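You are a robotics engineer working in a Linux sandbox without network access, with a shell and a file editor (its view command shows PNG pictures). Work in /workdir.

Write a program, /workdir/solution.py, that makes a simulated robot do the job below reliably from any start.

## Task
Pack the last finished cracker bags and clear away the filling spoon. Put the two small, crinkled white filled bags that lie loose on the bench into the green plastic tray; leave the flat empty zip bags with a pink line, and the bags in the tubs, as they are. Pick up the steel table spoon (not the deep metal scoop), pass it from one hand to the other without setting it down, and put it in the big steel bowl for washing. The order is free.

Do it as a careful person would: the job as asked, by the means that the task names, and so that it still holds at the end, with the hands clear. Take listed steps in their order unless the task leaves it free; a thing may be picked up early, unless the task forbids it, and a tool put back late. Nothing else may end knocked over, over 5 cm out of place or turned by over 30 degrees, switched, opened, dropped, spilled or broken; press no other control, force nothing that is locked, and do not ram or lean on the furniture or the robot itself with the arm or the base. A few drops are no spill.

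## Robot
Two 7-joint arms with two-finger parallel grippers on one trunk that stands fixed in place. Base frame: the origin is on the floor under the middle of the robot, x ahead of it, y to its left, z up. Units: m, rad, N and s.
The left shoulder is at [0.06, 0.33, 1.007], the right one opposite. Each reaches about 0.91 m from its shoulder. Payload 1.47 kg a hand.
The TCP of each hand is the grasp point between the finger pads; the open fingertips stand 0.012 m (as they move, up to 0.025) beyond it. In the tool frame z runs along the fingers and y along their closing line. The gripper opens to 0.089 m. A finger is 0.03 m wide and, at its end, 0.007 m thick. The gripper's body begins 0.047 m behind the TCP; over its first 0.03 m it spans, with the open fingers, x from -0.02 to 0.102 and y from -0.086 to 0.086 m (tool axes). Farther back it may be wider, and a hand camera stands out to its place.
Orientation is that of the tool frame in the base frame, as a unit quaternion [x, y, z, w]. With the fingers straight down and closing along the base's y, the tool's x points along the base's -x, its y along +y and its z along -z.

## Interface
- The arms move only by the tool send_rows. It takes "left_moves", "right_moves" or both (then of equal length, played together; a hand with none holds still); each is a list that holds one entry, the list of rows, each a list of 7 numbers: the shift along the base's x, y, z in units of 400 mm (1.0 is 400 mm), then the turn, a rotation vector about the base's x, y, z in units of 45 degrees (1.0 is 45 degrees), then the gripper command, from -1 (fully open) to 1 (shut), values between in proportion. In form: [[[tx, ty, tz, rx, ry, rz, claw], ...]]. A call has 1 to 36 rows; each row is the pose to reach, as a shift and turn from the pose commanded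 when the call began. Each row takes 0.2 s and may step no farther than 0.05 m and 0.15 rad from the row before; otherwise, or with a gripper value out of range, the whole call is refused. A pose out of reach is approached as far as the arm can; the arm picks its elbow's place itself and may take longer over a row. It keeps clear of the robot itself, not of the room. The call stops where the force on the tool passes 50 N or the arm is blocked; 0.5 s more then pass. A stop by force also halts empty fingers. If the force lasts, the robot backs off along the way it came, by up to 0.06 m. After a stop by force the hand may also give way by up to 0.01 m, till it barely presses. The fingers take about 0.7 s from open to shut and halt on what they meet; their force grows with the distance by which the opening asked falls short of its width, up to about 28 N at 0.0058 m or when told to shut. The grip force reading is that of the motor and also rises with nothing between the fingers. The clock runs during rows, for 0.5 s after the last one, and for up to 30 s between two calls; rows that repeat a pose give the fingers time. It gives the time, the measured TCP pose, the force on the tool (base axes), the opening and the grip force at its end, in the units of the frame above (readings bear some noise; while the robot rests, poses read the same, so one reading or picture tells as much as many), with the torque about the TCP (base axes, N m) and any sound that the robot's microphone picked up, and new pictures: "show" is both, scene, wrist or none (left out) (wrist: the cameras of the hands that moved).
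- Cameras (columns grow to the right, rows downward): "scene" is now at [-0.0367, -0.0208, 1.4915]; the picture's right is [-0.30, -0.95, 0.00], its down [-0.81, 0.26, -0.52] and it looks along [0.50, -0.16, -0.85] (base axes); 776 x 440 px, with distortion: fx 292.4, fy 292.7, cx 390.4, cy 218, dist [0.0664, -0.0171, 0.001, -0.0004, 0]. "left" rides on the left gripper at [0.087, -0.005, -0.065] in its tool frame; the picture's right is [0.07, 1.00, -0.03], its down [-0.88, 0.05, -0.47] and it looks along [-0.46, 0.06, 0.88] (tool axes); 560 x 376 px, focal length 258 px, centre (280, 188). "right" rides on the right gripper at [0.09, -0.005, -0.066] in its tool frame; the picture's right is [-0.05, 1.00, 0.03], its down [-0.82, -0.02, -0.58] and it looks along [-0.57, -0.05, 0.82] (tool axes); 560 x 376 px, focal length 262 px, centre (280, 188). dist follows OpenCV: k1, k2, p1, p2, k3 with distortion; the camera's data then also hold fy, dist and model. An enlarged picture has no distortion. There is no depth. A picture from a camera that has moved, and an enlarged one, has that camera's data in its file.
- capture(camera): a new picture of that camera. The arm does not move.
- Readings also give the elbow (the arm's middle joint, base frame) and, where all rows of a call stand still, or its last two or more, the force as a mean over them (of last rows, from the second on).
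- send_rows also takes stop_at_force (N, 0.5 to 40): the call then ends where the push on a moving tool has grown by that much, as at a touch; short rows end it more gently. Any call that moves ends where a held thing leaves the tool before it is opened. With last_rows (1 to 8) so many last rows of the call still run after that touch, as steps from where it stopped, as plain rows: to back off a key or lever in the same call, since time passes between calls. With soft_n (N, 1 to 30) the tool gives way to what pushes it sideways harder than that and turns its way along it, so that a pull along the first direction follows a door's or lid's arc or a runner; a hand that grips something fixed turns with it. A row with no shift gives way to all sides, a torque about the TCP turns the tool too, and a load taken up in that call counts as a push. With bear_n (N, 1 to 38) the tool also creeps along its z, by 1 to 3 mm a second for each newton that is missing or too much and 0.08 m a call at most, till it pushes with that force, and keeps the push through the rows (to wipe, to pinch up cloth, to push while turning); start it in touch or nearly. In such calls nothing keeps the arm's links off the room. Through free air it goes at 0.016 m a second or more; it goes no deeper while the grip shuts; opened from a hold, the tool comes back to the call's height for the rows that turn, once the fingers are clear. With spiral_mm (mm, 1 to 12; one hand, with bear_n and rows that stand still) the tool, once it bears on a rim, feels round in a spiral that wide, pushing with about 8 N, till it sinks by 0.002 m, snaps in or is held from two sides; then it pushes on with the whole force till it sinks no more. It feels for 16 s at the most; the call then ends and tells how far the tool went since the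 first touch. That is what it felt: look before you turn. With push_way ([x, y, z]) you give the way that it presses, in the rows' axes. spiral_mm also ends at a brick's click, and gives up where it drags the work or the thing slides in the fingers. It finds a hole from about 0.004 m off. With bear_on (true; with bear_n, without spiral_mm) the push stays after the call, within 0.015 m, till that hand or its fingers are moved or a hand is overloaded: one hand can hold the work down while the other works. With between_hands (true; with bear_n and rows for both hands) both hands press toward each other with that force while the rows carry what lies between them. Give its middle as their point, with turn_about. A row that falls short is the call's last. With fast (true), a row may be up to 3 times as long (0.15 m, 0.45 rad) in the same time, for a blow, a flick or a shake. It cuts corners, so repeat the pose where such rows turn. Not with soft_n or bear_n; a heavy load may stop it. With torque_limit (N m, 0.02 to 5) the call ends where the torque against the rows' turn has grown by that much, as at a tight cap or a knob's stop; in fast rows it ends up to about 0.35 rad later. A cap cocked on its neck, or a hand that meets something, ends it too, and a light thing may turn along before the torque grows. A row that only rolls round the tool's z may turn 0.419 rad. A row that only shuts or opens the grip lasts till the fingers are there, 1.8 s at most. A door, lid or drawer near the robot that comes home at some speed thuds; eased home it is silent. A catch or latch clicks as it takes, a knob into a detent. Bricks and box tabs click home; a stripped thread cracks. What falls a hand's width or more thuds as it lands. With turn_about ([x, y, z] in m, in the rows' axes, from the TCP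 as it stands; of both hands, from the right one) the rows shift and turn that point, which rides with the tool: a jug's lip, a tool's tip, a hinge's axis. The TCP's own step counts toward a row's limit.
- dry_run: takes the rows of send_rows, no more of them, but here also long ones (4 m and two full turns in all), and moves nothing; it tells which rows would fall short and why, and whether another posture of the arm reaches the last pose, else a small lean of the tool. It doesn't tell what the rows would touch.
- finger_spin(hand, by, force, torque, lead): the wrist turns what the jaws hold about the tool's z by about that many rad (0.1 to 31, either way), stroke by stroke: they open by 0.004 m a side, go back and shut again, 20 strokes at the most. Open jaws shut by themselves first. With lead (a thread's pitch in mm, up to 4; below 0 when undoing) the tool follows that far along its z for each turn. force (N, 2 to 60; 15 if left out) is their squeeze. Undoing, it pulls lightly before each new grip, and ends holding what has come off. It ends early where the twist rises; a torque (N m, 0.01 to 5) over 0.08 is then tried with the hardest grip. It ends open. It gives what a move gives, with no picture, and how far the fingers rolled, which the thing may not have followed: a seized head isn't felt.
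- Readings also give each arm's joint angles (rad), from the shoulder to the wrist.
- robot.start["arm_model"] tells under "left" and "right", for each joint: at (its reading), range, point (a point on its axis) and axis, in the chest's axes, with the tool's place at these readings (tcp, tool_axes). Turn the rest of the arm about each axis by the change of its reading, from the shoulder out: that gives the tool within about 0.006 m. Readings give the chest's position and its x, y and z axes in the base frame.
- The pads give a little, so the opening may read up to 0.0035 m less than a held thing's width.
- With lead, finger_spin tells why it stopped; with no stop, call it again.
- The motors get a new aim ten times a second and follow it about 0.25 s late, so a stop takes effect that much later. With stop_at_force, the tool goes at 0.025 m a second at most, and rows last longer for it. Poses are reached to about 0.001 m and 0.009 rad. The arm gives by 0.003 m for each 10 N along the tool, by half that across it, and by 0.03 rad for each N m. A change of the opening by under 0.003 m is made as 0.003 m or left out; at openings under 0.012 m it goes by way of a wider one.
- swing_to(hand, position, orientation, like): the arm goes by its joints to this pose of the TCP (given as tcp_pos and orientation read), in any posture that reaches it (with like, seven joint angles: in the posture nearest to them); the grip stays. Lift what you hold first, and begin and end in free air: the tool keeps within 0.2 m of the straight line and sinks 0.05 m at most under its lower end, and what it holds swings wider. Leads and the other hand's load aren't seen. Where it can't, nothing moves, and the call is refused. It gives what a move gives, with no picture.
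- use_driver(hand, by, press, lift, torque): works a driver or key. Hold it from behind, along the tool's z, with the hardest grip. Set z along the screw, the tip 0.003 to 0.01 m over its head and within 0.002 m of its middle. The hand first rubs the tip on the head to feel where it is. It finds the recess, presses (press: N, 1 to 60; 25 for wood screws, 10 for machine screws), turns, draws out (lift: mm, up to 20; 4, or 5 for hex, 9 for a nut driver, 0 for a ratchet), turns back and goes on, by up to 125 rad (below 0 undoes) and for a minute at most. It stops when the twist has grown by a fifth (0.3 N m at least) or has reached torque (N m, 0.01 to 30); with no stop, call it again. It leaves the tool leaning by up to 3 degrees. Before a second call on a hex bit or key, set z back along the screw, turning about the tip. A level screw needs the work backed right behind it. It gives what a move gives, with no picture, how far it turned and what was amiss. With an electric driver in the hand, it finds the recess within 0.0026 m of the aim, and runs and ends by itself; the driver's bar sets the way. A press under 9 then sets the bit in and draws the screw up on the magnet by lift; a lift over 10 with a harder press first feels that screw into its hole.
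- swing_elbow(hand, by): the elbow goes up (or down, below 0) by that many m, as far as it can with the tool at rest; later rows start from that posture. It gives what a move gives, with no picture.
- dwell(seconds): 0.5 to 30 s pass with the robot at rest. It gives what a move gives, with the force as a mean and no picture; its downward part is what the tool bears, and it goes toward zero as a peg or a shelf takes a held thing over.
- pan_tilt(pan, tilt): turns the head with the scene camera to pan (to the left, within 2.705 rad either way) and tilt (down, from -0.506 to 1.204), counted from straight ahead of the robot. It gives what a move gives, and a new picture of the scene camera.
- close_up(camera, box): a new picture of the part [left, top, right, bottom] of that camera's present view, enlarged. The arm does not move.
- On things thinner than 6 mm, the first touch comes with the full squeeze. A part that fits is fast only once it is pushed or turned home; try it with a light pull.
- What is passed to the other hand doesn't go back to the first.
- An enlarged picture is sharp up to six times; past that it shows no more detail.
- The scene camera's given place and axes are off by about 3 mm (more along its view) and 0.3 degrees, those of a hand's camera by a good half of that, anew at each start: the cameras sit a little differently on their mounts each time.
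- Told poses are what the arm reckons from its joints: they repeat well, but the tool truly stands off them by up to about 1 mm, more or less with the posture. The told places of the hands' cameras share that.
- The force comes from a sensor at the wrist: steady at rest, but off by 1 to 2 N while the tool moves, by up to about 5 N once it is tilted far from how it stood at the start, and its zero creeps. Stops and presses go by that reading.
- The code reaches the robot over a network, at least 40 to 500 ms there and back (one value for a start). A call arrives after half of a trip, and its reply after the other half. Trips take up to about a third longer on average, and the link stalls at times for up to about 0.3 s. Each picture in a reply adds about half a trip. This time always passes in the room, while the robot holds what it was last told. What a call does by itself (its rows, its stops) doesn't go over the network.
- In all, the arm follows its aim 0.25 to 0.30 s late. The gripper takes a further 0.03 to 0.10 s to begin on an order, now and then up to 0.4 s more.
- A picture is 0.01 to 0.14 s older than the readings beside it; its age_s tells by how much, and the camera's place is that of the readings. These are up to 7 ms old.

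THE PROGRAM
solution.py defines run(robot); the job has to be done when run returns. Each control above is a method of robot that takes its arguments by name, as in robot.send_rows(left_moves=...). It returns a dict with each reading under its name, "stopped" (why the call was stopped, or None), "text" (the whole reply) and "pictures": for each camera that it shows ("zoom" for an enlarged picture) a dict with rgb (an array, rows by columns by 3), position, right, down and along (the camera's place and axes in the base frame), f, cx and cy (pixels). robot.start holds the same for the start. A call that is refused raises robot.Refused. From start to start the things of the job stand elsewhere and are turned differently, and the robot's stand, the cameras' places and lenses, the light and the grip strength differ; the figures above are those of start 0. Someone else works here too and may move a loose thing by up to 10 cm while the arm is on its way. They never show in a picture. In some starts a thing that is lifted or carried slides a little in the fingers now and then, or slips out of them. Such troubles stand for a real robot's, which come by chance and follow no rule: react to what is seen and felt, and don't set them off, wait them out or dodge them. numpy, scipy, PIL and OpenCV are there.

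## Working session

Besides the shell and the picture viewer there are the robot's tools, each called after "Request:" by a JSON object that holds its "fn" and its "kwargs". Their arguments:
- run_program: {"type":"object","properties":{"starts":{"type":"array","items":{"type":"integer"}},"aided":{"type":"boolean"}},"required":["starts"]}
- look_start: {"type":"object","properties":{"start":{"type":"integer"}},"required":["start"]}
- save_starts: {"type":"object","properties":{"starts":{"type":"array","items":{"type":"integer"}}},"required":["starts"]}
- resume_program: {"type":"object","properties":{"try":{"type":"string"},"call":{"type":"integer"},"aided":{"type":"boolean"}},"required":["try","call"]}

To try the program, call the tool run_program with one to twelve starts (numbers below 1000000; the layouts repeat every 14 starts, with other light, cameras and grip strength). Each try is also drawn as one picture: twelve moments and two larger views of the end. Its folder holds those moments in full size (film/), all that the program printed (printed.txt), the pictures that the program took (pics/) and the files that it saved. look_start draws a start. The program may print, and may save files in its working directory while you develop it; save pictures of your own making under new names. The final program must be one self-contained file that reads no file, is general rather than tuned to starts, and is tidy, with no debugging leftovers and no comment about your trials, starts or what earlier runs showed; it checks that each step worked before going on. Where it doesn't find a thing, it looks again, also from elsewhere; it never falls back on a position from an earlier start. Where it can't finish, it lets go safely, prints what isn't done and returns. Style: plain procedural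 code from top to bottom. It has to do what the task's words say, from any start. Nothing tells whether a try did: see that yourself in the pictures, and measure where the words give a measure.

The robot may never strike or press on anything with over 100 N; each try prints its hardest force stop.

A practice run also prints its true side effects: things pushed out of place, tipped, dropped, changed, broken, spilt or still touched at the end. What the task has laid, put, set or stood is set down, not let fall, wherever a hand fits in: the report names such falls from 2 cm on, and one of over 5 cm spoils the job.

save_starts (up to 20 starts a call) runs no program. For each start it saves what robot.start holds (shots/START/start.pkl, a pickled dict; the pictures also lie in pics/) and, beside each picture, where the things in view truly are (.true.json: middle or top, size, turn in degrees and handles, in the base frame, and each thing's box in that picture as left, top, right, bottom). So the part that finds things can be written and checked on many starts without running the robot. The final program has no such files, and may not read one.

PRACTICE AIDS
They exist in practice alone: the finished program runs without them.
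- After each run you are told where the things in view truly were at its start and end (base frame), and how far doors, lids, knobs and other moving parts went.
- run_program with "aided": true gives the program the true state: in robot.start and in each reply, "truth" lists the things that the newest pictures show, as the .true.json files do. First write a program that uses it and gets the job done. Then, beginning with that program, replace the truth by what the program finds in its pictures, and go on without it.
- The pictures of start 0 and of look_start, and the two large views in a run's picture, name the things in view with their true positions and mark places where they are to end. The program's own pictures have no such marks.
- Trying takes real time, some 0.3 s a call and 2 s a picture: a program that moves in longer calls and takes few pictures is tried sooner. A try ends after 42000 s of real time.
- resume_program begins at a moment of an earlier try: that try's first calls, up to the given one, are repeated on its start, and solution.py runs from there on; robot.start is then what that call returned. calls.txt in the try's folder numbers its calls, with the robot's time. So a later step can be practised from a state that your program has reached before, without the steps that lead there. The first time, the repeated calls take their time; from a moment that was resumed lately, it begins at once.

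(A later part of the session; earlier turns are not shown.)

```bash
cd /workdir/dev; sed -n 1,300p p4_job.py
```

```text
# ---------------------------------------------------------------- finding things

def map_room(job, views, centre, half):
    """Fill in the bowl, the tray and the tubs from some views, as far as they show them."""
    job["bowl"] = find_bowl(job, views, centre, half) or job["bowl"]
    if job["bowl"]:
        job["bench"] = job["bowl"]["place"][2]
    job["tray"] = find_tray(job, views, centre, half) or job["tray"]
    job["tubs"] = find_tubs(job, views, centre, half) or job["tubs"]


def overview(job, target, distance=0.45):
    """A picture from above by whichever hand gets there, or else by the head."""
    first = nearest_hand(job, target)
    for hand in (first, OTHER[first]):
        try:
            park(job, OTHER[hand])
            return look_from_above(job, hand, target, distance)
        except Failed:
            continue
    return look_with_head(job, target)


def survey(job):
    """Find the bowl, the tray and the tubs, and first leads to the loose things."""
    views = [make_view(job, picture) for picture in job["now"]["pictures"].values()]
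    pan = job["now"]["head pan, tilt"][0]
    for turn in (None, 0.0, 0.7, -0.7, 1.4, -1.4):
        if turn is not None:
            target = 0.65 * level(pan + turn) + job["bench"] * UP
            views += [look_with_head(job, target), overview(job, target, 0.5)]
        map_room(job, views, 0.45 * level(pan), 1.0)
        if job["bowl"] and job["tray"]:
            break
    else:
        raise Missing("the bowl or the tray is nowhere to be seen")
    middle = (job["bowl"]["place"] + job["tray"]["place"]) / 2
    views.append(overview(job, middle + TUB_RIM * UP, 0.38))
    job["tubs"] = find_tubs(job, views, middle, 0.65) or job["tubs"]
    close = [overview(job, job[name]["place"]) for name in ("tray", "bowl")]
    map_room(job, views + close, middle, 0.65)
    for name in ("bag", "spoon"):
        note_leads(job, name, [hit for view in views[:1] + close for hit in find_loose(job, name, view, middle, 0.55)])
    return True


def note_leads(job, name, hits):
    """Put the places of new hits, best first, at the head of the places to look for a thing."""
    for hit in sorted(hits, key=lambda hit: hit["score"]):
        job["leads"][name] = [hit["place"]] + [lead for lead in job["leads"][name] if apart(lead, hit["place"]) > 0.05]


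def put_lead_last(job, name):
    job["leads"][name].append(job["leads"][name].pop(0))


def search(job, name):
    """A loose thing, looked for where it was last seen and then from places all round."""
    leads, hits = job["leads"][name][:3] or [job["bowl"]["place"]], []
    around = sorted(leads[0] + 0.25 * level(np.arange(6) * np.pi / 3), key=np.linalg.norm)
    viewpoints = [(place, 0.42) for place in leads + around] + [(place, 0.3) for place in leads]
    for place, distance in viewpoints:
        hits += find_loose(job, name, overview(job, at_height(place, job["bench"]), distance), place, 0.36, 0.5)
        if any(hit["score"] > 0.72 for hit in hits):
            break
    if not hits:
        raise Missing(f"no loose {name} is to be seen")
    note_leads(job, name, hits)
    return max(hits, key=lambda hit: hit["score"])


def relocate(job, hand, name, distance, view=None):
    """Find the bowl or the tray anew, in a given view or else from above; returns the view that showed it."""
    finder = {"bowl": find_bowl, "tray": find_tray}[name]
    for extra in (0.0, 0.08, 0.2):
        view = view or look_from_above(job, hand, job[name]["place"], distance + extra)
        found = finder(job, [view], job[name]["place"], 0.36)
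        if found:
            job[name] = found
            return view
        view = None
    raise Failed(f"the {name} is no longer to be seen")


# ---------------------------------------------------------------- picking up

def grasp_poses(job, hand, place, yaws, opening):
    """Tool poses that put the shut fingertips just over the bench at a place, with their costs."""
    yaw, twist, lean = every(yaws, np.radians([0, -7, 7, -14, 14]), np.radians([0, 15, 30, 40, -15]))
    turns = hand_down(yaw + twist, lean)
    heights = job["bench"] + 0.002 + 0.015 * np.abs(np.sin(lean))
    positions = at_height(place, 0.0) + heights[:, None] * UP - fingertip(0.03) * turns[:, :, 2]
    cost = strain(job, hand, positions, turns, opening=opening) + 3 * np.abs(twist) + np.abs(lean)
    return positions, turns, cost


def aim(job, hand, name, thing, grasps):
    """Hover over a thing, looking and correcting until it lies under the fingers; returns it and the grasp."""
    for looks in range(8):
        (position, turn), (positions, turns, cost) = pose_of(job, hand), grasps(job, hand, thing)
        turned = angle_between(turns, turn)
        cost += 0.2 * (turned > 0.1) * (looks > 0)
        best = cost.argmin()
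        over = looks > 0 and apart(position, positions[best]) < 0.025 and turned[best] < 0.3
        if over and np.isfinite(cost[best]) and np.linalg.norm(position - 0.06 * UP - positions[best]) < 0.006:
            return thing, positions[best], turns[best]
        travel(job, hand, positions + (0.06 if over else 0.14) * UP, turns, cost, f"to the {name}")
        expected = thing["place"]
        hits = find_loose(job, name, look(job, hand), expected, 0.22)
        if not hits:
            put_lead_last(job, name)
            raise Failed(f"the {name} is not where it seemed to be")
        thing = max(hits, key=lambda hit: hit["score"] - 4 * apart(hit["place"], expected))
        note_leads(job, name, [thing])
    raise Failed(f"the {name} does not keep still")


def lowest_fingertip(job, hand):
    position, turn = pose_of(job, hand)
    return position[2] + fingertip(opening_of(job, hand)) * turn[2, 2] - 0.013 * abs(turn[2, 0])


def feel_bench(job, hand, position, turn):
    """Lower the open fingers astride a thing until they meet the bench, then raise them to the grasp's height."""
    above_bench, doubt = position[2] - job["bench"], job["bench doubt"]
    move_straight(job, hand, position + (0.025 + doubt) * UP, turn, step=0.012)
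    if not touch(job, hand, -UP, 0.05 + 2 * doubt, 3.0):
        raise Failed("the fingers found no bench under them")
    felt = lowest_fingertip(job, hand)
    if felt > job["bench"] + doubt:
        job["bench doubt"] += 0.004
        raise Failed("a finger came down on something")
    if not job["clear spots"] or felt < job["bench"]:
        for thing in [job["bowl"], job["tray"]] + job["tubs"]:
            job["bench"] = thing["place"][2] = felt
    job["bench doubt"] = 0.004
    job["clear spots"].append(at_height(position, felt))
    move_straight(job, hand, at_height(position, felt + above_bench), turn, step=0.005)


def thing_balls(name):
    """Rows of x, y, z, radius in a thing's own frame: x along it (toward the spoon's head), z up from where it lay."""
    if name == "bag":
        return np.column_stack(every([-0.032, 0, 0.032], [-0.014, 0.014], [0.012], [0.016]))
    along = np.linspace(-0.089, 0.083, 12)
    radius = np.clip(np.interp(along, SPOON[:, 0], SPOON[:, 1]), 0.005, 0.011)
    return np.column_stack([along, 0 * along, np.interp(along, SPOON[:, 0], SPOON[:, 2]) - radius / 3, radius])


def grip_on(job, hand, thing):
    """The tool's pose in the frame of a thing that lies on the bench between its fingers."""
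    position, turn = pose_of(job, hand)
    frame = spin(np.arctan2(turn[1, 0], turn[0, 0]))
    return (position - at_height(thing["place"], job["bench"])) @ frame * [1, 0, 1], frame.T @ turn


def note_held(job, hand, name, grip):
    """Note a thing as a hand's load; grip is the tool's pose in the thing's frame."""
    balls = thing_balls(name)
    job["held"][hand], job["grip"][hand] = name, grip
    job["load"][hand] = np.column_stack([(balls[:, :3] - grip[0]) @ grip[1], balls[:, 3]])


def still_held(job, hand):
    """Whether a hand has its load: the spoon keeps the fingers apart, a soft bag shows in the camera."""
    if job["held"][hand] == "spoon":
        return 0.001 < opening_of(job, hand) < 0.025
    return white_in_fingers(look(job, hand), *pose_of(job, hand)) > 0.35


def check_held(job, hand, moment):
    if not still_held(job, hand):
        raise Failed(f"the {job['held'][hand]} is not in the {hand} hand {moment}")


def let_go(job, hand, opening):
    set_grip(job, hand, opening)
    job["held"][hand], job["load"][hand] = None, NO_LOAD


def lift(job, hand, height):
    move_straight(job, hand, pose_of(job, hand)[0] + height * UP, step=0.012)


# ---------------------------------------------------------------- the bags

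def bag_grasps(job, hand, bag):
    return grasp_poses(job, hand, bag["place"], [bag["yaw"], bag["yaw"] + np.pi], BAG_OPENING)


def pick_bag(job, hand, bag):
    """Take a bag across its width, without squeezing what is in it."""
    set_grip(job, hand, BAG_OPENING)
    bag, position, turn = aim(job, hand, "bag", bag, bag_grasps)
    feel_bench(job, hand, position, turn)
    if white_in_fingers(look(job, hand), *pose_of(job, hand)) < 0.7:
        raise Failed("the bag is not between the fingers")
    set_grip(job, hand, BAG_GRIP)
    note_held(job, hand, "bag", grip_on(job, hand, bag))
    lift(job, hand, 0.08)
    check_held(job, hand, "after lifting")
    job["bags lifted"] += 1


def count_packed(job):
    """How many bags lie in the tray, by the area that they cover."""
    hand = job["packing hand"]
    set_grip(job, hand, FULL_OPENING)
    white = white_in_tray(job, relocate(job, hand, "tray", 0.42))
    job["packed"] = in_tray_frame(job["tray"], white)
    return min(round(len(white) * 0.004 ** 2 / (0.9 * BAG_LENGTH * BAG_WIDTH)), job["bags lifted"])


def place_bag(job, hand):
    """Set the held bag down on a free part of the tray's floor, without the fingers jogging the tray."""
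    relocate(job, hand, "tray", 0.3)
    tray, packed = job["tray"], job["packed"]
    along, across, yaw, lean = every(np.linspace(-0.09, 0.09, 7), [-0.048, 0.048],
                                     np.radians(np.arange(0, 360, 15)), np.radians([0, 12, 24, 36, 48]))
    turns = hand_down(tray["yaw"] + yaw, lean)
    local = np.column_stack([along, across, TRAY_FLOOR + 0.004 + 0.015 * np.sin(lean)])
    positions = tray["place"] + local @ spin(tray["yaw"]).T - fingertip(BAG_GRIP) * turns[:, :, 2]
    cost = strain(job, hand, positions, turns, opening=BAG_RELEASE) + 2 * lean + 3 * np.abs(along) + np.abs(np.sin(yaw))
    if len(packed):
        cost += 60 * np.maximum(0.06 - apart(local[:, None], packed).min(1), 0)
    index = travel(job, hand, positions + 0.09 * UP, turns, cost, "to the tray", step=0.025)
    move_straight(job, hand, positions[index] + 0.05 * UP, step=0.012)
    touch(job, hand, -UP, 0.05, 3.0)
    if pose_of(job, hand)[0][2] > positions[index, 2] + 0.03:
        raise Failed("the bag met something above the tray's floor")
    let_go(job, hand, BAG_RELEASE)
    lift(job, hand, 0.1)


def pack_bag(job):
    """Return whether both bags lie in the tray; if they don't, move a loose one there."""
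    if job["bags lifted"] and count_packed(job) >= 2:
        return True
    bag = search(job, "bag")
    hand = job["packing hand"] = nearest_hand(job, bag["place"], job["tray"]["place"])
    park(job, OTHER[hand])
    pick_bag(job, hand, bag)
    place_bag(job, hand)
    put_lead_last(job, "bag")
    return False


# ---------------------------------------------------------------- the spoon

def spoon_grasps(job, hand, spoon):
    return grasp_poses(job, hand, spoon["place"] + NECK * level(spoon["yaw"]), [spoon["yaw"]], SPOON_OPENING)


def look_at_neck_grip(job, hand, grip):
    """The grip on the spoon's neck as the hand's camera shows it; the expected one where the picture is unclear."""
    view = look({**job, "load": dict.fromkeys(HANDS, NO_LOAD)}, hand)
    score, seen = fit_spoon_in_fingers(view, *pose_of(job, hand))
    pinch = seen[0] + 0.012 * seen[1][:, 2]
    if score < 0.25 or score > 0.45 and abs(pinch[0] - NECK) > 0.02:
        raise Failed(f"the {hand} hand doesn't have the spoon by its neck")
    return seen if score > 0.45 else grip


def pick_spoon(job, hand, spoon):
    """Take the spoon by its neck, which leaves the handle for the other hand."""
    set_grip(job, hand, SPOON_OPENING)
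    spoon, position, turn = aim(job, hand, "spoon", spoon, spoon_grasps)
    feel_bench(job, hand, position, turn)
    set_grip(job, hand, 0.0)
    note_held(job, hand, "spoon", look_at_neck_grip(job, hand, grip_on(job, hand, spoon)))
    lift(job, hand, 0.06)
    check_held(job, hand, "after lifting")


def handle_grips(leans):
    """Tool poses on the spoon's handle, in the spoon's frame; they lean away from the head."""
    turns = hand_down(np.pi, -np.asarray(leans))
    point = np.array([HANDLE, 0, np.interp(HANDLE, SPOON[:, 0], SPOON[:, 2])])
    return point - HANDLE_DEPTH * turns[..., 2], turns


def plan_handover(job, giver):
    """Poses for passing the spoon, low over the cleared bench: both hands' poses, the taker's lean and costs."""
    taker, grip = OTHER[giver], job["grip"][giver]
    shoulders = np.array([job["arms"][hand]["shoulder"] for hand in (giver, taker)])
    places = make_grid(pose_of(job, giver)[0], 0.6, 0.04).reshape(-1, 2)
    reach = apart(places[:, None], shoulders)
    places = places[(reach.min(1) > 0.3) & (reach.max(1) < 0.8) & (places[:, 0] > 0.25)]
    detour = apart(places[:, None], np.array(job["clear spots"])).min(1)
    spot, height, yaw, pitch, lean = every(np.argsort(detour)[:40:2], [0.07, 0.13, 0.2],
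                                           np.radians(np.arange(-60, 61, 20)), np.radians([-15, 0, 15]),
                                           np.radians([32, 45]))
    sag = max(0.0, np.arcsin(grip[1][2, 0]))
    spot, pitch, lean = spot.astype(int), pitch + sag, lean + sag
    origins = np.column_stack([places[spot], job["bench"] + height])
    ways = shoulders[0] - shoulders[1]
    frames = spin(np.arctan2(ways[1], ways[0]) + yaw, pitch)
    offsets, turns = handle_grips(lean)
    giving = origins + frames @ grip[0], frames @ grip[1]
    taking = origins + (frames @ offsets[..., None])[..., 0], frames @ turns
```

```bash
cd /workdir/dev; sed -n 300,600p p4_job.py; cat p9_log.py
```

```text
    taking = origins + (frames @ offsets[..., None])[..., 0], frames @ turns
    cost = 5 * detour[spot] + 4 * height + 0.5 * np.abs(pitch) + 1.5 * lean
    cost += strain(job, giver, *giving)
    fit = np.flatnonzero(np.isfinite(cost))
    joints, _ = posture(job["arms"][giver], giving[0][fit], giving[1][fit])
    other = arm_balls(job["arms"][giver], joints, hand_balls(0.008))
    for back in (0.0, STAND_OFF):
        positions = taking[0][fit] - back * taking[1][fit, :, 2]
        cost[fit] += strain(job, taker, positions, taking[1][fit], opening=HANDLE_OPENING, other=other)
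    return giving, taking, lean, cost


def hand_over(job, giver):
    """Pass the spoon to the other hand, which takes it by the handle."""
    taker = OTHER[giver]
    set_grip(job, taker, HANDLE_OPENING)
    for _ in range(3):
        planned = job["grip"][giver]
        giving, taking, leans, cost = plan_handover(job, giver)
        index = travel(job, giver, *giving, cost, "to the meeting place", step=0.02)
        check_held(job, giver, "at the meeting place")
        note_held(job, giver, "spoon", look_at_neck_grip(job, giver, planned))
        if angle_between(planned[1], job["grip"][giver][1]) < 0.25:
            break
    position, turn = taking[0][index], taking[1][index]
    travel(job, taker, (position - STAND_OFF * turn[:, 2])[None], turn[None], [0.0], "to the spoon")
    check_held(job, giver, "at the meeting place")
    if slide(job, taker, position, step=0.005, stop_at_force=8.0):
        raise Failed(f"the {taker} hand met something on its way to the handle")
    set_grip(job, taker, 0.0)
    if opening_of(job, taker) < 0.001:
        raise Failed(f"the {taker} hand missed the handle")
    note_held(job, taker, "spoon", handle_grips(leans[index]))
    let_go(job, giver, SPOON_OPENING)
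    position, turn = pose_of(job, giver)
    move_straight(job, giver, position - STAND_OFF * turn[:, 2], step=0.012)
    check_held(job, taker, "after the other hand let go")


def lower_spoon(job, hand, goal):
    """Lower the spoon until it rests; one that has swung down in the fingers is then tipped back about its head."""
    if not touch(job, hand, -UP, pose_of(job, hand)[0][2] - goal[2] + 0.05, 2.5):
        raise Failed("the spoon found nothing to rest on")
    position, turn = pose_of(job, hand)
    early, to_tip = position[2] - goal[2], turn @ job["load"][hand][-1, :3]
    if early > 0.015:
        length = np.linalg.norm(to_tip)
        pitches = np.linspace(np.arcsin(min(1, (early + 0.015 - to_tip[2]) / length)), np.arcsin(-to_tip[2] / length))
        arc = goal + to_tip - length * spin(np.arctan2(to_tip[1], to_tip[0]), pitches)[:, :, 0]
        if not slide(job, hand, arc[0], step=0.005, stop_at_force=4.0):
            play(job, hand, arc, np.tile(turn, (len(arc), 1, 1)), 0.005, stop_at_force=4.0)
    if pose_of(job, hand)[0][2] > goal[2] + 0.035:
        raise Failed("the spoon met something too high up to be let go")


def bowl_poses(grip):
    """Tool poses that rest the spoon's head in a bowl at the origin, with the costs of their tilt and height."""
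    balls = thing_balls("spoon")
    yaw, pitch, roll, shift = every(np.radians(np.arange(0, 360, 20)), np.radians([15, 22, 29, 36, 44, 52, 60]),
                                    np.radians([0, -20, 20]), [-0.035, -0.025, -0.015, -0.005, 0.005])
    frames = spin(yaw, pitch, roll)
    origins = shift[:, None] * level(yaw)
    centres = origins[:, None] + balls[:, :3] @ frames.transpose(0, 2, 1)
    floor = np.interp(np.linalg.norm(centres[..., :2], axis=2) + 0.7 * balls[:, 3], *BOWL_WALL.T)
    origins[:, 2] = (floor + 0.7 * balls[:, 3] - centres[..., 2]).max(1)
    return origins + frames @ grip[0], frames @ grip[1], 50 * origins[:, 2] + np.abs(roll)


def lay_in_bowl(job, hand):
    """Lower the spoon into the bowl until it rests there, and let go."""
    offsets, turns, pose_cost = bowl_poses(job["grip"][hand])
    for _ in range(5):
        place = job["bowl"]["place"]
        cost = pose_cost + sum(strain(job, hand, place + offsets + rise * UP, turns, opening=SPOON_RELEASE,
                                      into_bowl=True) for rise in (0.0, 0.06, 0.12))
        if job["bowl"]["held by"]:
            to_holder = pose_of(job, OTHER[hand])[0] - place
            cost += 100 * np.abs(offsets[:, :2] @ to_holder[:2])
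        hovers = place + at_height(offsets, BOWL_RIM + 0.175)
        index = travel(job, hand, hovers, turns, cost + strain(job, hand, hovers, turns), "to the bowl", step=0.025)
        before = look(job, hand)
        check_held(job, hand, "over the bowl")
        in_view = job["bowl"]["held by"] or relocate(job, hand, "bowl", 0.38, before) is before
        if in_view and apart(job["bowl"]["place"], place) < 0.015:
            break
    else:
        raise Failed("the bowl does not keep still")
    hover, goal = pose_of(job, hand)[0], job["bowl"]["place"] + offsets[index]
    try:
        move_straight(job, hand, goal + 0.105 * UP, step=0.012)
        lower_spoon(job, hand, goal)
        let_go(job, hand, SPOON_RELEASE)
    finally:
        slide(job, hand, hover, turns[index], step=0.012)
    if new_edges_in_bowl(job, before, look(job, hand)) < 0.0002:
        raise Failed("the spoon is not to be seen in the bowl")


def rim_grips(azimuths, sides):
    """Tool poses on the rim of a bowl at the origin, the fingers along its wall and the camera to one side."""
    radius, height = RIM_GRIP
    return at_height(radius * level(azimuths), height), spin(azimuths, RIM_LEAN) @ hand_down(sides * np.pi / 2)


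def pick_bowl(job, hand):
    """Grip the bowl's rim on the side of the hand's shoulder."""
    set_grip(job, hand, RIM_OPENING)
    relocate(job, hand, "bowl", 0.38)
    toward = job["arms"][hand]["shoulder"] - job["bowl"]["place"]
    swings, sides = every(np.radians(np.arange(-45, 46, 15)), [-1, 1])
    offsets, turns = rim_grips(np.arctan2(toward[1], toward[0]) + swings, sides)
    positions = job["bowl"]["place"] + offsets
    cost = strain({**job, "bowl": None}, hand, positions, turns) + 0.3 * np.abs(swings)
    index = travel(job, hand, positions - 0.08 * turns[:, :, 2], turns, cost, "to the bowl's rim")
    if touch(job, hand, turns[index, :, 2], 0.08, 4.0):
        raise Failed("a finger came down on the bowl's rim")
    set_grip(job, hand, 0.0)
    job["bowl"].update({"held by": hand, "home": (job["bowl"]["place"], *pose_of(job, hand)), "trip": None})


def plan_bowl_trip(job, hand):
    """A route that brings the lifted bowl into the other hand's reach, and where the bowl then is."""
    place, (position, turn) = job["bowl"]["place"], pose_of(job, hand)
    radii, azimuths = every([0.045, 0.1], np.radians(np.arange(0, 360, 30)))
    wall = place + at_height(radii[:, None] * level(azimuths), radii) - position
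    loaded = {**job, "load": {**job["load"], hand: np.insert(wall @ turn, 3, 0.04, axis=1)}}
    reach, bearing, yaw = every([0.66, 0.70], np.radians(np.arange(-70, 71, 4)), np.radians(np.arange(-120, 121, 15)))
    places = at_height(job["arms"][OTHER[hand]]["shoulder"] + reach[:, None] * level(bearing), place[2])
    positions, turns = places + spin(yaw) @ (position - place), spin(yaw) @ turn
    in_the_way = reach - apart(positions, job["arms"][OTHER[hand]]["shoulder"])
    cramped = np.maximum(0.38 - apart(places, job["arms"][hand]["shoulder"]), 0)
    cost = strain(loaded, hand, positions, turns) + apart(places, place) + 0.1 * np.abs(yaw)
    cost += 2 * in_the_way + 10 * cramped
    for index in cheapest(cost, 12):
        route = plan_route(loaded, hand, positions[index], turns[index], heights=[0.0])
        if route:
            return route, places[index]
    raise Failed("there is no clear way to bring the bowl to the spoon")


def bring_bowl(job, hand):
    """Hold the bowl out to the hand with the spoon, which can't reach it."""
    park(job, OTHER[hand])
    pick_bowl(job, hand)
    bowl = job["bowl"]
    home, position, turn = bowl["home"]
    away = min([home - tub["place"] for tub in job["tubs"]] or [position - home], key=np.linalg.norm)
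    shift = at_height(0.12 * away / np.linalg.norm(away[:2]), 0.1)
    lift(job, hand, 0.03)
    move_straight(job, hand, position + shift, turn, step=0.012)
    if opening_of(job, hand) < 0.0005:
        raise Failed("the bowl did not come up with the fingers")
    bowl["place"] = home + shift
    bowl["trip"], bowl["place"] = plan_bowl_trip(job, hand)
    follow(job, hand, bowl["trip"], step=0.014)


def return_bowl(job):
    """Take a held bowl back the way it came, once the other arm is clear of it, and set it down where it stood."""
    bowl, hand = job["bowl"], job["bowl"]["held by"]
    home, position, turn = bowl["home"]
    park(job, OTHER[hand])
    if bowl["trip"]:
        reached = np.linalg.norm(bowl["trip"][0] - pose_of(job, hand)[0], axis=1).argmin()
        follow(job, hand, [poses[reached::-1] for poses in bowl["trip"][:2]], step=0.014)
        bowl["trip"] = None
    move_straight(job, hand, position + 0.03 * UP, turn, step=0.012)
    touch(job, hand, -UP, 0.05, 6.0)
    set_grip(job, hand, RIM_OPENING)
    job["bowl"] = {"place": home, "held by": None}
    move_straight(job, hand, position - 0.08 * turn[:, 2], step=0.012)


def fetch_spoon(job):
    """Pick the spoon up and pass it on, if possible to the hand nearer the bowl."""
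    spoon = search(job, "spoon")
    giver = OTHER[nearest_hand(job, job["bowl"]["place"])]
    if apart(spoon["place"], job["arms"][giver]["shoulder"]) > EASY_REACH:
        giver = OTHER[giver]
    park(job, OTHER[giver])
    pick_spoon(job, giver, spoon)
    hand_over(job, giver)


def clear_spoon(job):
    """Get the spoon from the bench into the bowl, by way of both hands."""
    if "spoon" not in job["held"].values():
        fetch_spoon(job)
    hand = next(hand for hand in HANDS if job["held"][hand])
    park(job, OTHER[hand])
    if apart(job["bowl"]["place"], job["arms"][hand]["shoulder"]) > FULL_REACH:
        bring_bowl(job, OTHER[hand])
    lay_in_bowl(job, hand)
    return True


# ---------------------------------------------------------------- the whole job

def put_back(job, hand):
    """Set what a hand holds down on a place where something was picked up."""
    spots, (offset, turn) = np.array(job["clear spots"][::-1]), job["grip"][hand]
    spot, yaw, pitch = every(range(len(spots)), np.radians(np.arange(0, 360, 20)), np.radians([0, 12, 24, 36, 48]))
    frames = spin(yaw, pitch)
    positions, turns = spots[spot.astype(int)] + frames @ offset + 0.08 * np.sin(pitch)[:, None] * UP, frames @ turn
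    cost = strain(job, hand, positions, turns) + 3 * pitch + 0.2 * spot
    index = travel(job, hand, positions + 0.09 * UP, turns, cost, "to set its load down", step=0.02)
    if job["held"][hand] == "spoon":
        lower_spoon(job, hand, positions[index])
    else:
        touch(job, hand, -UP, 0.09, 3.0)


def back_off(job, hand):
    """Open a hand that is shut on nothing, and draw it back from what it is close to."""
    if not job["held"][hand] and opening_of(job, hand) < 0.025:
        set_grip(job, hand, SPOON_OPENING)
    position, turn = pose_of(job, hand)
    if position[2] < job["bench"] + 0.09 or clearance(job, hand, joints_of(job, hand)[None])[0] < 0.01:
        slide(job, hand, position - STAND_OFF * turn[:, 2], step=0.012)


def unload(job, hand):
    """Free a hand of its load, unless there is no place within its reach to set it down."""
    if still_held(job, hand):
        if apart(job["clear spots"], job["arms"][hand]["shoulder"]).min() > FULL_REACH:
            return
        put_back(job, hand)
    job["leads"][job["held"][hand]].insert(0, pose_of(job, hand)[0])
    let_go(job, hand, min(opening_of(job, hand) + 0.03, FULL_OPENING))
    lift(job, hand, 0.05)


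def recover(job):
    """Back both hands off what they are close to, and put back what they hold."""
    holder = job["bowl"] and job["bowl"]["held by"]
    for hand in sorted(HANDS, key=lambda hand: bool(job["held"][hand])):
        if hand != holder:
            back_off(job, hand)
    if holder:
        return_bowl(job)
    for hand in HANDS:
        if job["held"][hand]:
            unload(job, hand)


def rest(job):
    if job["bowl"]["held by"]:
        return_bowl(job)
    for hand in HANDS:
        park(job, hand)
    return not any(job["held"].values())


def keep_trying(job, step, attempts):
    """Repeat a step until it reports success, tidying up after each failure."""
    troubles, job["repeats"] = [], 0
    for _ in range(attempts):
        try:
            if job["troubled"]:
                recover(job)
                job["troubled"] = False
            if step(job):
                return True
        except Failed as trouble:
            print(f"Trouble: {trouble}.")
            job["troubled"], job["repeats"] = True, troubles.count(str(trouble))
            troubles.append(str(trouble))
            if isinstance(trouble, Missing):
                break
    return False


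def new_job(robot):
    start = robot.start
    job = {"robot": robot, "now": dict(start), "arms": {hand: read_arm(start, hand) for hand in HANDS},
           "head": start["pictures"]["scene"]["position"], "cameras": {}, "claw": dict.fromkeys(HANDS, -1.0),
           "held": dict.fromkeys(HANDS), "grip": {}, "load": dict.fromkeys(HANDS, NO_LOAD),
           "bench": BENCH_GUESS, "bench doubt": 0.008, "clear spots": [], "bowl": None, "tray": None, "tubs": [],
           "leads": {"bag": [], "spoon": []}, "packed": [], "bags lifted": 0, "troubled": False, "repeats": 0}
    for hand in HANDS:
        (position, turn), picture = pose_of(job, hand), start["pictures"][hand]
        job["cameras"][hand] = (picture["position"] - position) @ turn, picture["along"] @ turn
    return job


def run(robot):
    job = new_job(robot)
    if not keep_trying(job, survey, 2):
        print("Not done: neither the bags nor the spoon, since the bowl or the tray was not found.")
        return
    if not keep_trying(job, pack_bag, 12):
        print("Not done: the two bags were not both seen to be in the tray.")
    if not keep_trying(job, clear_spoon, 8):
        print("Not done: the spoon was not seen to be in the bowl.")
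    if not keep_trying(job, rest, 3):
        print("Not done: the hands are not both empty and at rest.")


# ======== development logging (not part of the final program)
import time as _time, traceback as _tb, sys as _sys
_N = [0]
import builtins as _bi
def print(*a):
    with open('log.txt', 'a') as _h: _bi.print(*a, file=_h)
    if not str(a[0]).startswith(' '): _bi.print(f"#{_N[0]}", *a)
def _f(x, n=3): return np.round(np.asarray(x, float), n).tolist()
_TRUTH = {}
def _truth(reply):
    for t in reply.get("truth") or []:
        if t['name'] not in ('small clear tub', 'fresh cracker bag', 'spoon', 'green tray', 'mixing bowl', 'steel mixing bowl') or t['name'] == 'steel mixing bowl' and not t.get('tilt'): continue
        s = f"{t['name']} {t.get('centre', t.get('top'))} yaw {t.get('yaw')} tilt {t.get('tilt')}"
        if s not in _TRUTH:
            _TRUTH[s] = 1; print("        TRUTH", s)
_command = command
def command(job, name, **arguments):
    _before = dict(job['now'])
    try: reply = _command(job, name, **arguments)
    except Exception as e: print('REFUSED', name, str(e)[:300]); raise
    _N[0] += 1
    who = "<".join(fr.name for fr in _tb.extract_stack()[-2:-9:-1] if fr.name not in ('wrapped', 'play', 'slide', 'follow', 'run', '<module>', '<listcomp>', 'keep_trying'))[:60]
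    hands = [h for h in HANDS if h + "_moves" in arguments]
    s = f"  #{_N[0]} t={job['now']['time']:.1f} {name} {arguments.get('camera', '')} [{who}]"
    if name == 'swing_to': h = arguments['hand']; s += f" {h} like {_f(arguments['like'], 1)} elbow {_before[h + '_elbow'][2]} -> {job['now'][h + '_elbow'][2]} tcp moved {_f(np.subtract(job['now'][h + '_tcp_pos'], _before[h + '_tcp_pos']), 4)} q {_f(_before[h + '_joint angles'], 1)} -> {_f(joints_of(job, h), 1)} dt {job['now']['time'] - _before['time']:.1f}"
    for h in hands:
        n = job['now']; s += f" {h[0].upper()} rows {len(arguments[h + '_moves'][0])} p{_f(n[h + '_tcp_pos'], 4)} w{n[h + '_width']} g{n[h + '_grasp_force']} F{n[h + '_contact_force']} q7 {n[h + '_joint angles'][6]} room {joint_room(job['arms'][h], joints_of(job, h)):.2f} gap {clearance(job, h, joints_of(job, h)[None], into_bowl=True)[0]:.3f}"
    if reply.get("stopped"): s += " STOP " + reply["stopped"][:160]
    for k in reply:
        if 'sound' in k or 'heard' in k: s += f" {k}={reply[k]}"
    print(s); _truth(reply)
    return reply
def _wrap(name, show):
    fn = globals()[name]
    def wrapped(*a, **k):
        t0 = _time.process_time(); r = fn(*a, **k)
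        print(f"      {name} ({_time.process_time() - t0:.1f}s):", show(r, a)); return r
    globals()[name] = wrapped
_hits = lambda r, a: [(_f(h['place'][:2]), round(float(np.degrees(h['yaw']))), round(h['score'], 2)) for h in r]
_thing = lambda r, a: r and {k: (_f(v) if v is not None and not isinstance(v, str) else v) for k, v in r.items()}
_wrap('find_loose', lambda r, a: (a[1], _hits(r, a))); _wrap('new_edges_in_bowl', lambda r, a: round(r, 5)); _wrap('find_bowl', _thing); _wrap('find_tray', _thing)
_wrap('find_tubs', lambda r, a: [_thing(t, a) for t in r]); _wrap('fit_spoon_in_fingers', lambda r, a: (round(r[0], 2), 'sag', round(float(np.degrees(np.arcsin(r[1][1][2, 0])))), 'pinch', _f(r[1][0] + 0.012 * r[1][1][:, 2])))
_wrap('white_in_fingers', lambda r, a: round(float(r), 2)); _wrap('lowest_fingertip', lambda r, a: round(r, 4)); _wrap('count_packed', lambda r, a: (r, len(a[0]['packed'])))
_wrap('plan_handover', lambda r, a: (int(np.isfinite(r[-1]).sum()), round(r[-1].min(), 2)))
_wrap('fit_rim', lambda r, a: (round(r[0], 2), _f(r[1]), round(float(r[2]), 3)))
_run = run
def run(robot):
    _truth(robot.start); t0 = _time.process_time()
    try: _run(robot)
    except Exception as e: print(' ' + _tb.format_exc()); print('CRASH', repr(e)[:200])
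    print("cpu", round(_time.process_time() - t0, 1))
import pickle as _pk, copy as _copy
_make_view = make_view
def make_view(job, picture):
    state = {k: _copy.deepcopy(v) for k, v in job.items() if k not in ('robot', 'now')}
    state['now'] = {k: v for k, v in job['now'].items() if k not in ('pictures', 'arm_model')}
    who = [fr.name for fr in _tb.extract_stack()[-2:-9:-1]]
    cam = 'scene' if picture['rgb'].shape[1] > 700 else min(HANDS, key=lambda h: np.linalg.norm(pose_of(job, h)[0] - picture['position']))
    _pk.dump({'job': state, 'picture': picture, 'who': who, 'cam': cam}, open(f"v{_N[0]:03d}_{cam}.pkl", 'wb'))
    return _make_view(job, picture)
```

```bash
cd /workdir/dev; cat p2_arm.py; cat vw.py seg.py stats.py edit.py
```

```text
# ---------------------------------------------------------------- model of the arms

def read_arm(start, hand):
    model, chest = start["arm_model"][hand], np.array(start["chest position"])
    axes = np.array(model["axis"])
    return {"at": np.array(model["at"]), "range": np.array(model["range"]),
            "points": np.array(model["point"]) + chest, "axes": axes / np.linalg.norm(axes, axis=1)[:, None],
            "tcp": np.array(model["tcp"]) + chest, "shoulder": np.array(model["point"][1]) + chest,
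            "tool": Rotation.from_matrix(np.array(model["tool_axes"]).T).as_matrix()}


def forward(arm, joints):
    """Tool positions, tool orientations, joint points and joint axes for rows of joint angles."""
    turn, shift = np.tile(np.eye(3), (len(joints), 1, 1)), np.zeros((len(joints), 3))
    points, axes = [], []
    for point, axis, angle in zip(arm["points"], arm["axes"], (joints - arm["at"]).T[..., None, None]):
        points.append(turn @ point + shift)
        axes.append(turn @ axis)
        cross = np.cross(np.eye(3), axis)
        turn = turn @ (np.eye(3) + np.sin(angle) * cross + (1 - np.cos(angle)) * (cross @ cross))
        shift = points[-1] - turn @ point
    return turn @ arm["tcp"] + shift, turn @ arm["tool"], np.stack(points, 1), np.stack(axes, 1)


def solve(arm, joints, positions, turns, rounds):
    """Joint angles near the given ones for tool poses, and which of the poses they reach."""
    for _ in range(rounds):
        tcp, tool, points, axes = forward(arm, joints)
        miss = np.hstack([positions - tcp, 0.25 * Rotation.from_matrix(turns @ tool.transpose(0, 2, 1)).as_rotvec()])
        jacobian = np.concatenate([np.cross(axes, tcp[:, None] - points), 0.25 * axes], 2)
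        normal = jacobian.transpose(0, 2, 1) @ jacobian + 1e-4 * np.eye(6)
        step = (jacobian @ np.linalg.solve(normal, miss[..., None]))[..., 0]
        joints = joints + step / np.maximum(1, np.abs(step).max(1, keepdims=True) / 0.4)
    stretch = np.linalg.norm(points[:, 5] - points[:, 1], axis=1)
    return joints, (np.linalg.norm(miss, axis=1) < 0.004) & (stretch < 0.642)


def joint_room(arm, joints):
    """How far (rad) the tightest joint is from its limit."""
    return np.minimum(joints - arm["range"][:, 0], arm["range"][:, 1] - joints).min(-1)


def posture(arm, positions, turns):
    """Elbow-up joint angles for tool poses, and which of the poses the arm can take."""
    out = positions - 0.2 * turns[:, :, 2] - arm["shoulder"]
    joints = np.tile([0.0, 0.1, 0.0, 1.9, 0.0, 1.1, 0.0], (len(positions), 1))
    joints[:, 0] = np.arctan2(out[:, 1], out[:, 0]) * arm["axes"][0, 2]
    _, tool, _, axes = forward(arm, joints)
    change = Rotation.from_matrix(turns @ tool.transpose(0, 2, 1)).as_quat(canonical=True)
    joints[:, 6] = 2 * np.arctan2((change[:, :3] * axes[:, 6]).sum(1), change[:, 3])
    joints, reached = solve(arm, joints, positions, turns, 16)
    joints[:, 6] = (joints[:, 6] + np.pi) % (2 * np.pi) - np.pi
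    return joints, reached & (joint_room(arm, joints) > 0.1)


def fingertip(opening):
    """How far the fingertips stand beyond the TCP."""
    return float(np.interp(opening, [0.0, 0.03, 0.045, 0.06, 0.075, 0.089],
                           [0.0245, 0.025, 0.0238, 0.0212, 0.0175, 0.0125]))


def hand_balls(opening):
    """Rows of x, y, z, radius in the tool frame; the first eight are the fingers' ends."""
    tip, y = fingertip(opening), opening / 2
    half = [(-0.008, y + 0.003, tip - 0.008, 0.008), (0.008, y + 0.003, tip - 0.008, 0.008),
            (-0.006, y + 0.006, tip - 0.024, 0.010), (0.006, y + 0.006, tip - 0.024, 0.010),
            (0, y + 0.010, tip - 0.043, 0.017), (0, y + 0.022, tip - 0.060, 0.018),
            (0, 0.044, -0.074, 0.022), (0, 0.028, -0.095, 0.032), (0, 0.018, -0.125, 0.040)]
    pairs = [(x, side * y, z, radius) for x, y, z, radius in half for side in (-1, 1)]
    body = [(0, 0, -0.065, 0.022), (0, 0, -0.16, 0.043), (0, 0, -0.20, 0.045)]
    camera = [(0.090, 0, -0.070, 0.022), (0.068, 0, -0.095, 0.012), (0.048, 0, -0.115, 0.012)]
    return np.array(pairs + body + camera)


def arm_balls(arm, joints, tool_balls):
    """Centres and radii of the balls on the tool, followed by those of the wrist, the arm and its foot."""
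    tcp, tool, points, _ = forward(arm, joints)
    centres, radii = [tcp[:, None] + tool_balls[:, :3] @ tool.transpose(0, 2, 1)], [tool_balls[:, 3]]
    chain = [points[:, 6] - 0.09 * tool[:, :, 2], points[:, 5], points[:, 3], points[:, 1], points[:, 1] - 0.3 * UP]
    for a, b, count, radius in zip(chain, chain[1:], (2, 6, 4, 3), (0.055, 0.065, 0.105, 0.085)):
        centres.append(a[:, None] + (b - a)[:, None] * (np.arange(count) / count)[:, None])
        radii.append(np.full(count, radius))
    return np.concatenate(centres, 1), np.concatenate(radii)


def balls_now(job, hand):
    tool_balls = np.vstack([hand_balls(opening_of(job, hand)), job["load"][hand]])
    centres, radii = arm_balls(job["arms"][hand], joints_of(job, hand)[None], tool_balls)
    return centres[0], radii


def swept_load(job, hand):
    """The balls of a hand's load; those of the spoon are repeated where it may swing down to in the fingers."""
    load = job["load"][hand]
    if job["held"][hand] != "spoon":
        return load
    turn = job["grip"][hand][1]
    swings = turn.T @ spin(0, np.radians([0, 25, 50, 80])) @ turn
    return np.vstack([np.column_stack([load[:, :3] @ swing.T, load[:, 3]]) for swing in swings])


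def gap_to_vessel(centres, place, wall, hollow=False):
    """Distance from points to a round vessel that stands at a place; wall holds rows of radius and height."""
    radius, height = apart(centres, place), centres[..., 2] - place[2]
    gap = np.full(radius.shape, np.inf)
    edge = np.vstack([wall, wall[-1] * [1 if hollow else 0, 1] + 1e-6])
    for (r0, h0), (r1, h1) in zip(edge, edge[1:]):
        dr, dh = r1 - r0, h1 - h0
        share = np.clip(((radius - r0) * dr + (height - h0) * dh) / (dr * dr + dh * dh), 0, 1)
        gap = np.minimum(gap, np.hypot(radius - r0 - share * dr, height - h0 - share * dh))
    inside = (height < wall[-1, 1]) & (radius < np.interp(height, wall[:, 1], wall[:, 0]))
    return np.where(inside & (not hollow), -gap, gap)


def in_tray_frame(tray, points):
    return (np.asarray(points) - tray["place"]) @ spin(tray["yaw"])


def gap_to_tray(centres, tray):
    """Distance from points to the tray's walls."""
    local = in_tray_frame(tray, centres)
    outside = np.abs(local[..., :2]) - (tray["size"] / 2 - 0.008)
    level_gap = np.linalg.norm(np.maximum(outside, 0), axis=-1) - np.minimum(outside.max(-1), 0)
    return np.hypot(level_gap, np.maximum(local[..., 2] - TRAY_RIM, 0)) - 0.004


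def clearance(job, hand, joints, opening=None, other=None, into_bowl=False):
    """The least gap between the arm, with its load, and the room or the other arm, for rows of joint angles."""
    arm, load = job["arms"][hand], swept_load(job, hand)
    own = hand_balls(opening_of(job, hand) if opening is None else opening)
    centres, radii = arm_balls(arm, joints, np.vstack([own, load]))
    centres, radii = centres[:, :-3], radii[:-3]
    index = np.arange(len(radii))
    is_load = (index >= len(own)) & (index < len(own) + len(load))
    up_to_wrist = index < len(own) + len(load) + 3
    gaps = [np.where((index < 8) | is_load, np.inf, centres[..., 2] - job["bench"]),
            np.where(up_to_wrist, apart(centres, arm["shoulder"]) - 0.1, np.inf),
            apart(centres, job["arms"][OTHER[hand]]["shoulder"]) - 0.15]
    for tub in job["tubs"]:
        wall = np.array([(TUB_FOOT, 0.0), (tub["radius"], tub["rim"] - 0.02), (tub["radius"], tub["rim"] + 0.04)])
        gaps.append(gap_to_vessel(centres, tub["place"], wall) - 0.01)
    if job["bowl"] and job["bowl"]["held by"] != hand:
        gap = gap_to_vessel(centres, job["bowl"]["place"], BOWL_WALL, into_bowl) - (0 if into_bowl else 0.012)
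        gaps.append(np.where(is_load & into_bowl, np.inf, gap))
    if job["tray"]:
        gaps.append(gap_to_tray(centres, job["tray"]))
    other_centres, other_radii = other or balls_now(job, OTHER[hand])
    other_centres = np.broadcast_to(other_centres, (len(centres), len(other_radii), 3))
    squares = ((centres ** 2).sum(2)[..., None] + (other_centres ** 2).sum(2)[:, None]
               - 2 * centres @ other_centres.transpose(0, 2, 1))
    gaps.append((np.sqrt(np.abs(squares)) - other_radii).min(2))
    return (np.min(gaps, 0) - radii).min(1)


def strain(job, hand, positions, turns, other=None, **options):
    """A cost for tool poses that grows near obstacles and joint limits; infinite where they can't be taken.

    When the same trouble keeps coming back, the costs are scattered so that other poses get their turn.
    """
    arm = job["arms"][hand]
    joints, reached = posture(arm, positions, turns)
    gap = np.full(len(joints), -1.0)
    if other and other[0].ndim == 3:
        other = other[0][reached], other[1]
    if reached.any():
        gap[reached] = clearance(job, hand, joints[reached], other=other, **options)
    straight_wrist = np.maximum(0.5 - np.abs(joints[:, 5]), 0)
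    cost = 30 * np.maximum(0.025 - gap, 0) + np.maximum(0.35 - joint_room(arm, joints), 0) + straight_wrist
    cost += 0.3 * job["repeats"] * np.random.default_rng(job["repeats"]).random(len(cost))
    return np.where(gap > 0, cost + 0.02 * np.abs(joints - joints_of(job, hand)).sum(1), np.inf)


def cheapest(cost, count):
    """Indices of the lowest finite costs."""
    return [index for index in np.argsort(cost)[:count] if np.isfinite(cost[index])]


# ---------------------------------------------------------------- moving

def command(job, name, **arguments):
    try:
        reply = getattr(job["robot"], name)(**arguments)
    except job["robot"].Refused as refusal:
        raise Failed(f"{name} was refused") from refusal
    job["now"].update(reply)
    return reply


def pose_of(job, hand):
    return np.array(job["now"][hand + "_tcp_pos"]), Rotation.from_quat(job["now"][hand + "_orientation"]).as_matrix()


def joints_of(job, hand):
    return np.array(job["now"][hand + "_joint angles"])


def opening_of(job, hand):
    return job["now"][hand + "_width"]


def set_grip(job, hand, opening):
    job["claw"][hand] = 1 - 2 * opening / FULL_OPENING
    command(job, "send_rows", **{hand + "_moves": [[[0.0] * 6 + [job["claw"][hand]]] * 2]})


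def play(job, hand, positions, turns, step, **options):
    """Send a finely sampled path as rows no longer than step; returns why it was stopped, or None."""
    effort = np.maximum(np.linalg.norm(np.diff(positions, axis=0), axis=1) / step,
                        angle_between(turns[1:], turns[:-1]) / min(0.125, 4 * step))
    effort = np.concatenate([[0], np.cumsum(effort + 1e-9)])
    marks = np.searchsorted(effort, np.linspace(0, effort[-1], int(effort[-1]) + 2)[1:])
    for first in range(0, len(marks), 36):
        chunk = marks[first:first + 36]
        position, turn = pose_of(job, hand)
        rows = np.column_stack([(positions[chunk] - position) / 0.4,
                                Rotation.from_matrix(turns[chunk] @ turn.T).as_rotvec() / (np.pi / 4),
                                np.full(len(chunk), job["claw"][hand])])
        stopped = command(job, "send_rows", **{hand + "_moves": [rows.tolist()]}, **options)["stopped"]
        position, turn = pose_of(job, hand)
        if stopped:
            return stopped
        if np.linalg.norm(position - positions[chunk[-1]]) > 0.02 or angle_between(turn, turns[chunk[-1]]) > 0.12:
            return FELL_SHORT
    return None


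def slide(job, hand, position, turn=None, step=0.025, **options):
    """Move in a straight line; returns why the move was stopped, or None."""
    start, start_turn = pose_of(job, hand)
    shares = np.linspace(0, 1, 200)
    turns = blend(start_turn, start_turn if turn is None else turn, shares)
    return play(job, hand, start + shares[:, None] * (position - start), turns, step, **options)


def move_straight(job, hand, position, turn=None, step=0.025):
    stopped = slide(job, hand, position, turn, step)
    if stopped:
        raise Failed(f"the {hand} hand's move ended early ({stopped})")


def touch(job, hand, way, distance, force):
    """Go slowly along a direction until the tool meets something; returns whether it did."""
    stopped = slide(job, hand, pose_of(job, hand)[0] + distance * way, step=0.003, stop_at_force=force)
    if stopped == FELL_SHORT:
        raise Failed(f"the {hand} hand's move ended early ({stopped})")
    return stopped is not None


def route_samples(corners, start_turn, goal_turn, long_way, count):
    """Poses along a route of five corners; the tool turns between the second and the fourth."""
    along, knots = np.linspace(0, 1, count), [0, 0.15, 0.5, 0.85, 1]
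    positions = np.stack([np.interp(along, knots, values) for values in corners.T], 1)
    return positions, blend(start_turn, goal_turn, np.interp(along, knots, [0, 0, 0.5, 1, 1]), long_way)


def plan_route(job, hand, goal, goal_turn, heights=(0.0, 0.2, 0.3, 0.39)):
    """The shortest clear way to a tool pose as (positions, orientations, last joint angles), or None."""
    arm, (start, start_turn) = job["arms"][hand], pose_of(job, hand)

    def raised(point, height):
        if point[2] >= height:
            return point
        pull = max(0.0, 1 - 0.62 / apart(point, arm["shoulder"]))
        return np.append(point[:2] + pull * (arm["shoulder"] - point)[:2], height)

    sides = [np.zeros(3)] + [size * way for size in (0.07, 0.16) for way in level(np.arange(6) * np.pi / 3)]
    routes = []
    for height, side, long_way in itertools.product(heights, sides, (False, True)):
        a, b = raised(start, job["bench"] + height), raised(goal, job["bench"] + height)
        corners = np.array([start, a, (a + b) / 2 + side, b, goal])
        routes.append((corners, start_turn, goal_turn, long_way))
    best = (np.inf, None, None)
    for group in (routes[:2], routes[2:]):
        positions, turns = map(np.array, zip(*[route_samples(*route, 41) for route in group]))
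        joints, clear, trail = np.tile(joints_of(job, hand), (len(group), 1)), np.ones(len(group), bool), []
        least_room = min(0.06, joint_room(arm, joints[0]) - 0.01)
        for index in range(41):
            joints, reached = solve(arm, joints, positions[:, index], turns[:, index], 3)
            clear &= (reached | (index < 8)) & (joint_room(arm, joints) > least_room)
            trail.append(joints)
        trail = np.stack(trail, 1)
        for index in np.flatnonzero(clear):
            gaps = clearance(job, hand, trail[index])
            wanted = np.minimum(0.03, np.interp(np.arange(41), [0, 8, 32, 40], [gaps[0], 0.03, 0.03, gaps[-1]]))
            cost = (np.linalg.norm(np.diff(positions[index], axis=0), axis=1).sum() + 30 * (wanted - gaps).max()
                    + 0.03 * np.abs(np.diff(trail[index], axis=0)).sum())
            if gaps.min() > min(0.0, gaps[0] - 0.003) and cost < best[0]:
                best = (cost, group[index], trail[index, -1], (wanted - gaps).max())
        if best[1] and best[3] < 0.002:
            break
    return best[1] and (*route_samples(*best[1], 800), best[2])


def follow(job, hand, route, step=0.035):
    stopped = play(job, hand, route[0], route[1], step)
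    if stopped:
        raise Failed(f"the {hand} hand's move ended early ({stopped})")


def untwist(job, hand):
    """Bring an arm whose elbow has drifted sideways back to its elbow-up posture, if the way there is clear."""
    arm, joints, (position, turn) = job["arms"][hand], joints_of(job, hand), pose_of(job, hand)
    (upright,), (reached,) = posture(arm, position[None], turn[None])
    way = np.linspace(joints, upright, 12)
    stray = np.linalg.norm(forward(arm, way)[0] - position, axis=1).max()
    safe = stray < min(0.06, (position[2] - job["bench"] - 0.07) / 2) and clearance(job, hand, way).min() > 0.005
    if reached and safe and abs(joints[2] - upright[2]) > 0.5:
        with contextlib.suppress(Failed):
            command(job, "swing_to", hand=hand, position=position.tolist(),
                    orientation=Rotation.from_matrix(turn).as_quat().tolist(), like=upright.tolist())


def travel(job, hand, positions, turns, cost, purpose, step=0.035):
    """Take the hand to the cheapest of some poses to which there is a clear way; returns its index."""
    for index in cheapest(cost, 12):
        route = plan_route(job, hand, positions[index], turns[index])
        if route:
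            follow(job, hand, route, step)
            untwist(job, hand)
            return index
    raise Failed(f"the {hand} hand has no clear way {purpose}")


def park(job, hand):
    """Lift the hand out of the way, to its own side."""
    shoulder = job["arms"][hand]["shoulder"]
    side = np.sign(shoulder[1])
    swing, yaw = every(np.radians([35, 55, 75]), np.radians(np.arange(0, 360, 30)))
    positions = shoulder + 0.36 * level(side * swing) + 0.12 * UP
    if np.linalg.norm(positions - pose_of(job, hand)[0], axis=1).min() > 0.02:
        turns = hand_down(yaw)
        cost = strain(job, hand, positions, turns) + 0.3 * swing - 0.1 * np.cos(yaw - side * swing)
        travel(job, hand, positions, turns, cost, "to its resting place")


def nearest_hand(job, *places):
    return min(HANDS, key=lambda hand: max(apart(place, job["arms"][hand]["shoulder"]) for place in places))


import sys,glob,pickle,numpy as np,cv2
from PIL import Image
exec(open('/workdir/dev/clean.py').read())
def loadv(f):
    d=pickle.load(open(f,'rb')); job=d['job']; return job,make_view(job,d['picture']),d
def fn(spec):
    r,n=spec.split(':'); return glob.glob(f'/workdir/runs/{r}/v{int(n):03d}_*.pkl')[0]
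if __name__=='__main__':
    out=[]; plain='-p' in sys.argv; run=None
    for a in sys.argv[1:]:
        if a=='-p': continue
        if not a.isdigit(): run=a; continue
        job,v,d=loadv(fn(f'{run}:{a}'))
        im=v['rgb'] if plain else np.hstack([v['rgb'],(np.dstack([v['pink'],v['green'],v['white']])*255*(0.3+0.7*v['seen'][...,None])).astype(np.uint8)])
        im=cv2.resize(im,(560 if plain else 840,376 if plain else 282),interpolation=cv2.INTER_AREA).copy(); cv2.putText(im,f'{run}:{a}',(4,14),0,0.45,(255,255,0)); out.append(im)
    c=3 if plain else 2
    while len(out)%c: out.append(out[0]*0)
    Image.fromarray(np.vstack([np.hstack(out[i:i+c]) for i in range(0,len(out),c)])).save('/tmp/m.png')
import sys,re
run=None
for a in sys.argv[1:]:
    if '_' in a: run=a; print('=====',a); continue
    lo,hi=map(int,a.split('-')); n=0
    for l in open(f'/workdir/runs/{run}/log.txt'):
        m=re.match(r'\s+#(\d+) ',l)
        if m: n=int(m.group(1))
        if lo<=n<=hi:
            l=re.sub(r'\[([a-z_]+)(<[a-z_]+)?[a-z_<]*\]',r'[\1\2]',l.strip()).replace('send_rows  ','').replace('move_straight<','ms<').replace(', ',',')
            l=re.sub(r' q7 \S+ room \S+','',l); l=re.sub(r'STOP stopped in (row \d+) \(\w+ hand\): the',r'STOP \1',l)
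            print(l[:175])
import sys,re,glob
for d in sorted(glob.glob('/workdir/runs/'+sys.argv[1])):
    s=open(d+'/log.txt').read()
    g=lambda p:' '.join(re.findall(p,s))
    fall=''
    m=re.search(r'TRUTH spoon \[[^\]]*, ([\d.]+)\] yaw \S+ tilt (\d+)(?:(?!TRUTH spoon).)*?set_grip<let_go<lay_in_bowl(?:.*?TRUTH spoon \[[^\]]*, ([\d.]+)\])?',s,re.S)
    if m: fall=f"fall {float(m.group(1))-float(m.group(3) or m.group(1)):.3f}/{m.group(2)}"
    F=max((sum(float(x)**2 for x in f.split(','))**.5 for f in re.findall(r' F\[([^\]]*)\]',s)),default=0)
    print(d.split('/')[-1],'| white',g(r'white_in_fingers \S+ (\S+)').replace('1.0','1'),'| fit',' '.join(a+'/'+b for a,b in re.findall(r"fit_spoon_in_fingers \S+ \((\S+), 'sag', (\S+),",s)),'| n',g(r'count_packed \S+ \(\d, (\d+)'),'| edges',g(r'new_edges_in_bowl \S+ (\S+)'),fall,'| F %.0f'%F,g(r'TRUTH steel mixing bowl .* tilt (\d+)'))
def sub(fn,a,b):
    s=open(fn).read(); assert a in s,(fn,a); open(fn,'w').write(s.replace(a,b))
def between(fn,a,b,new):
    s=open(fn).read(); i=s.index(a); j=s.index(b,i) if b else len(s); open(fn,'w').write(s[:i]+new+s[j:])
```

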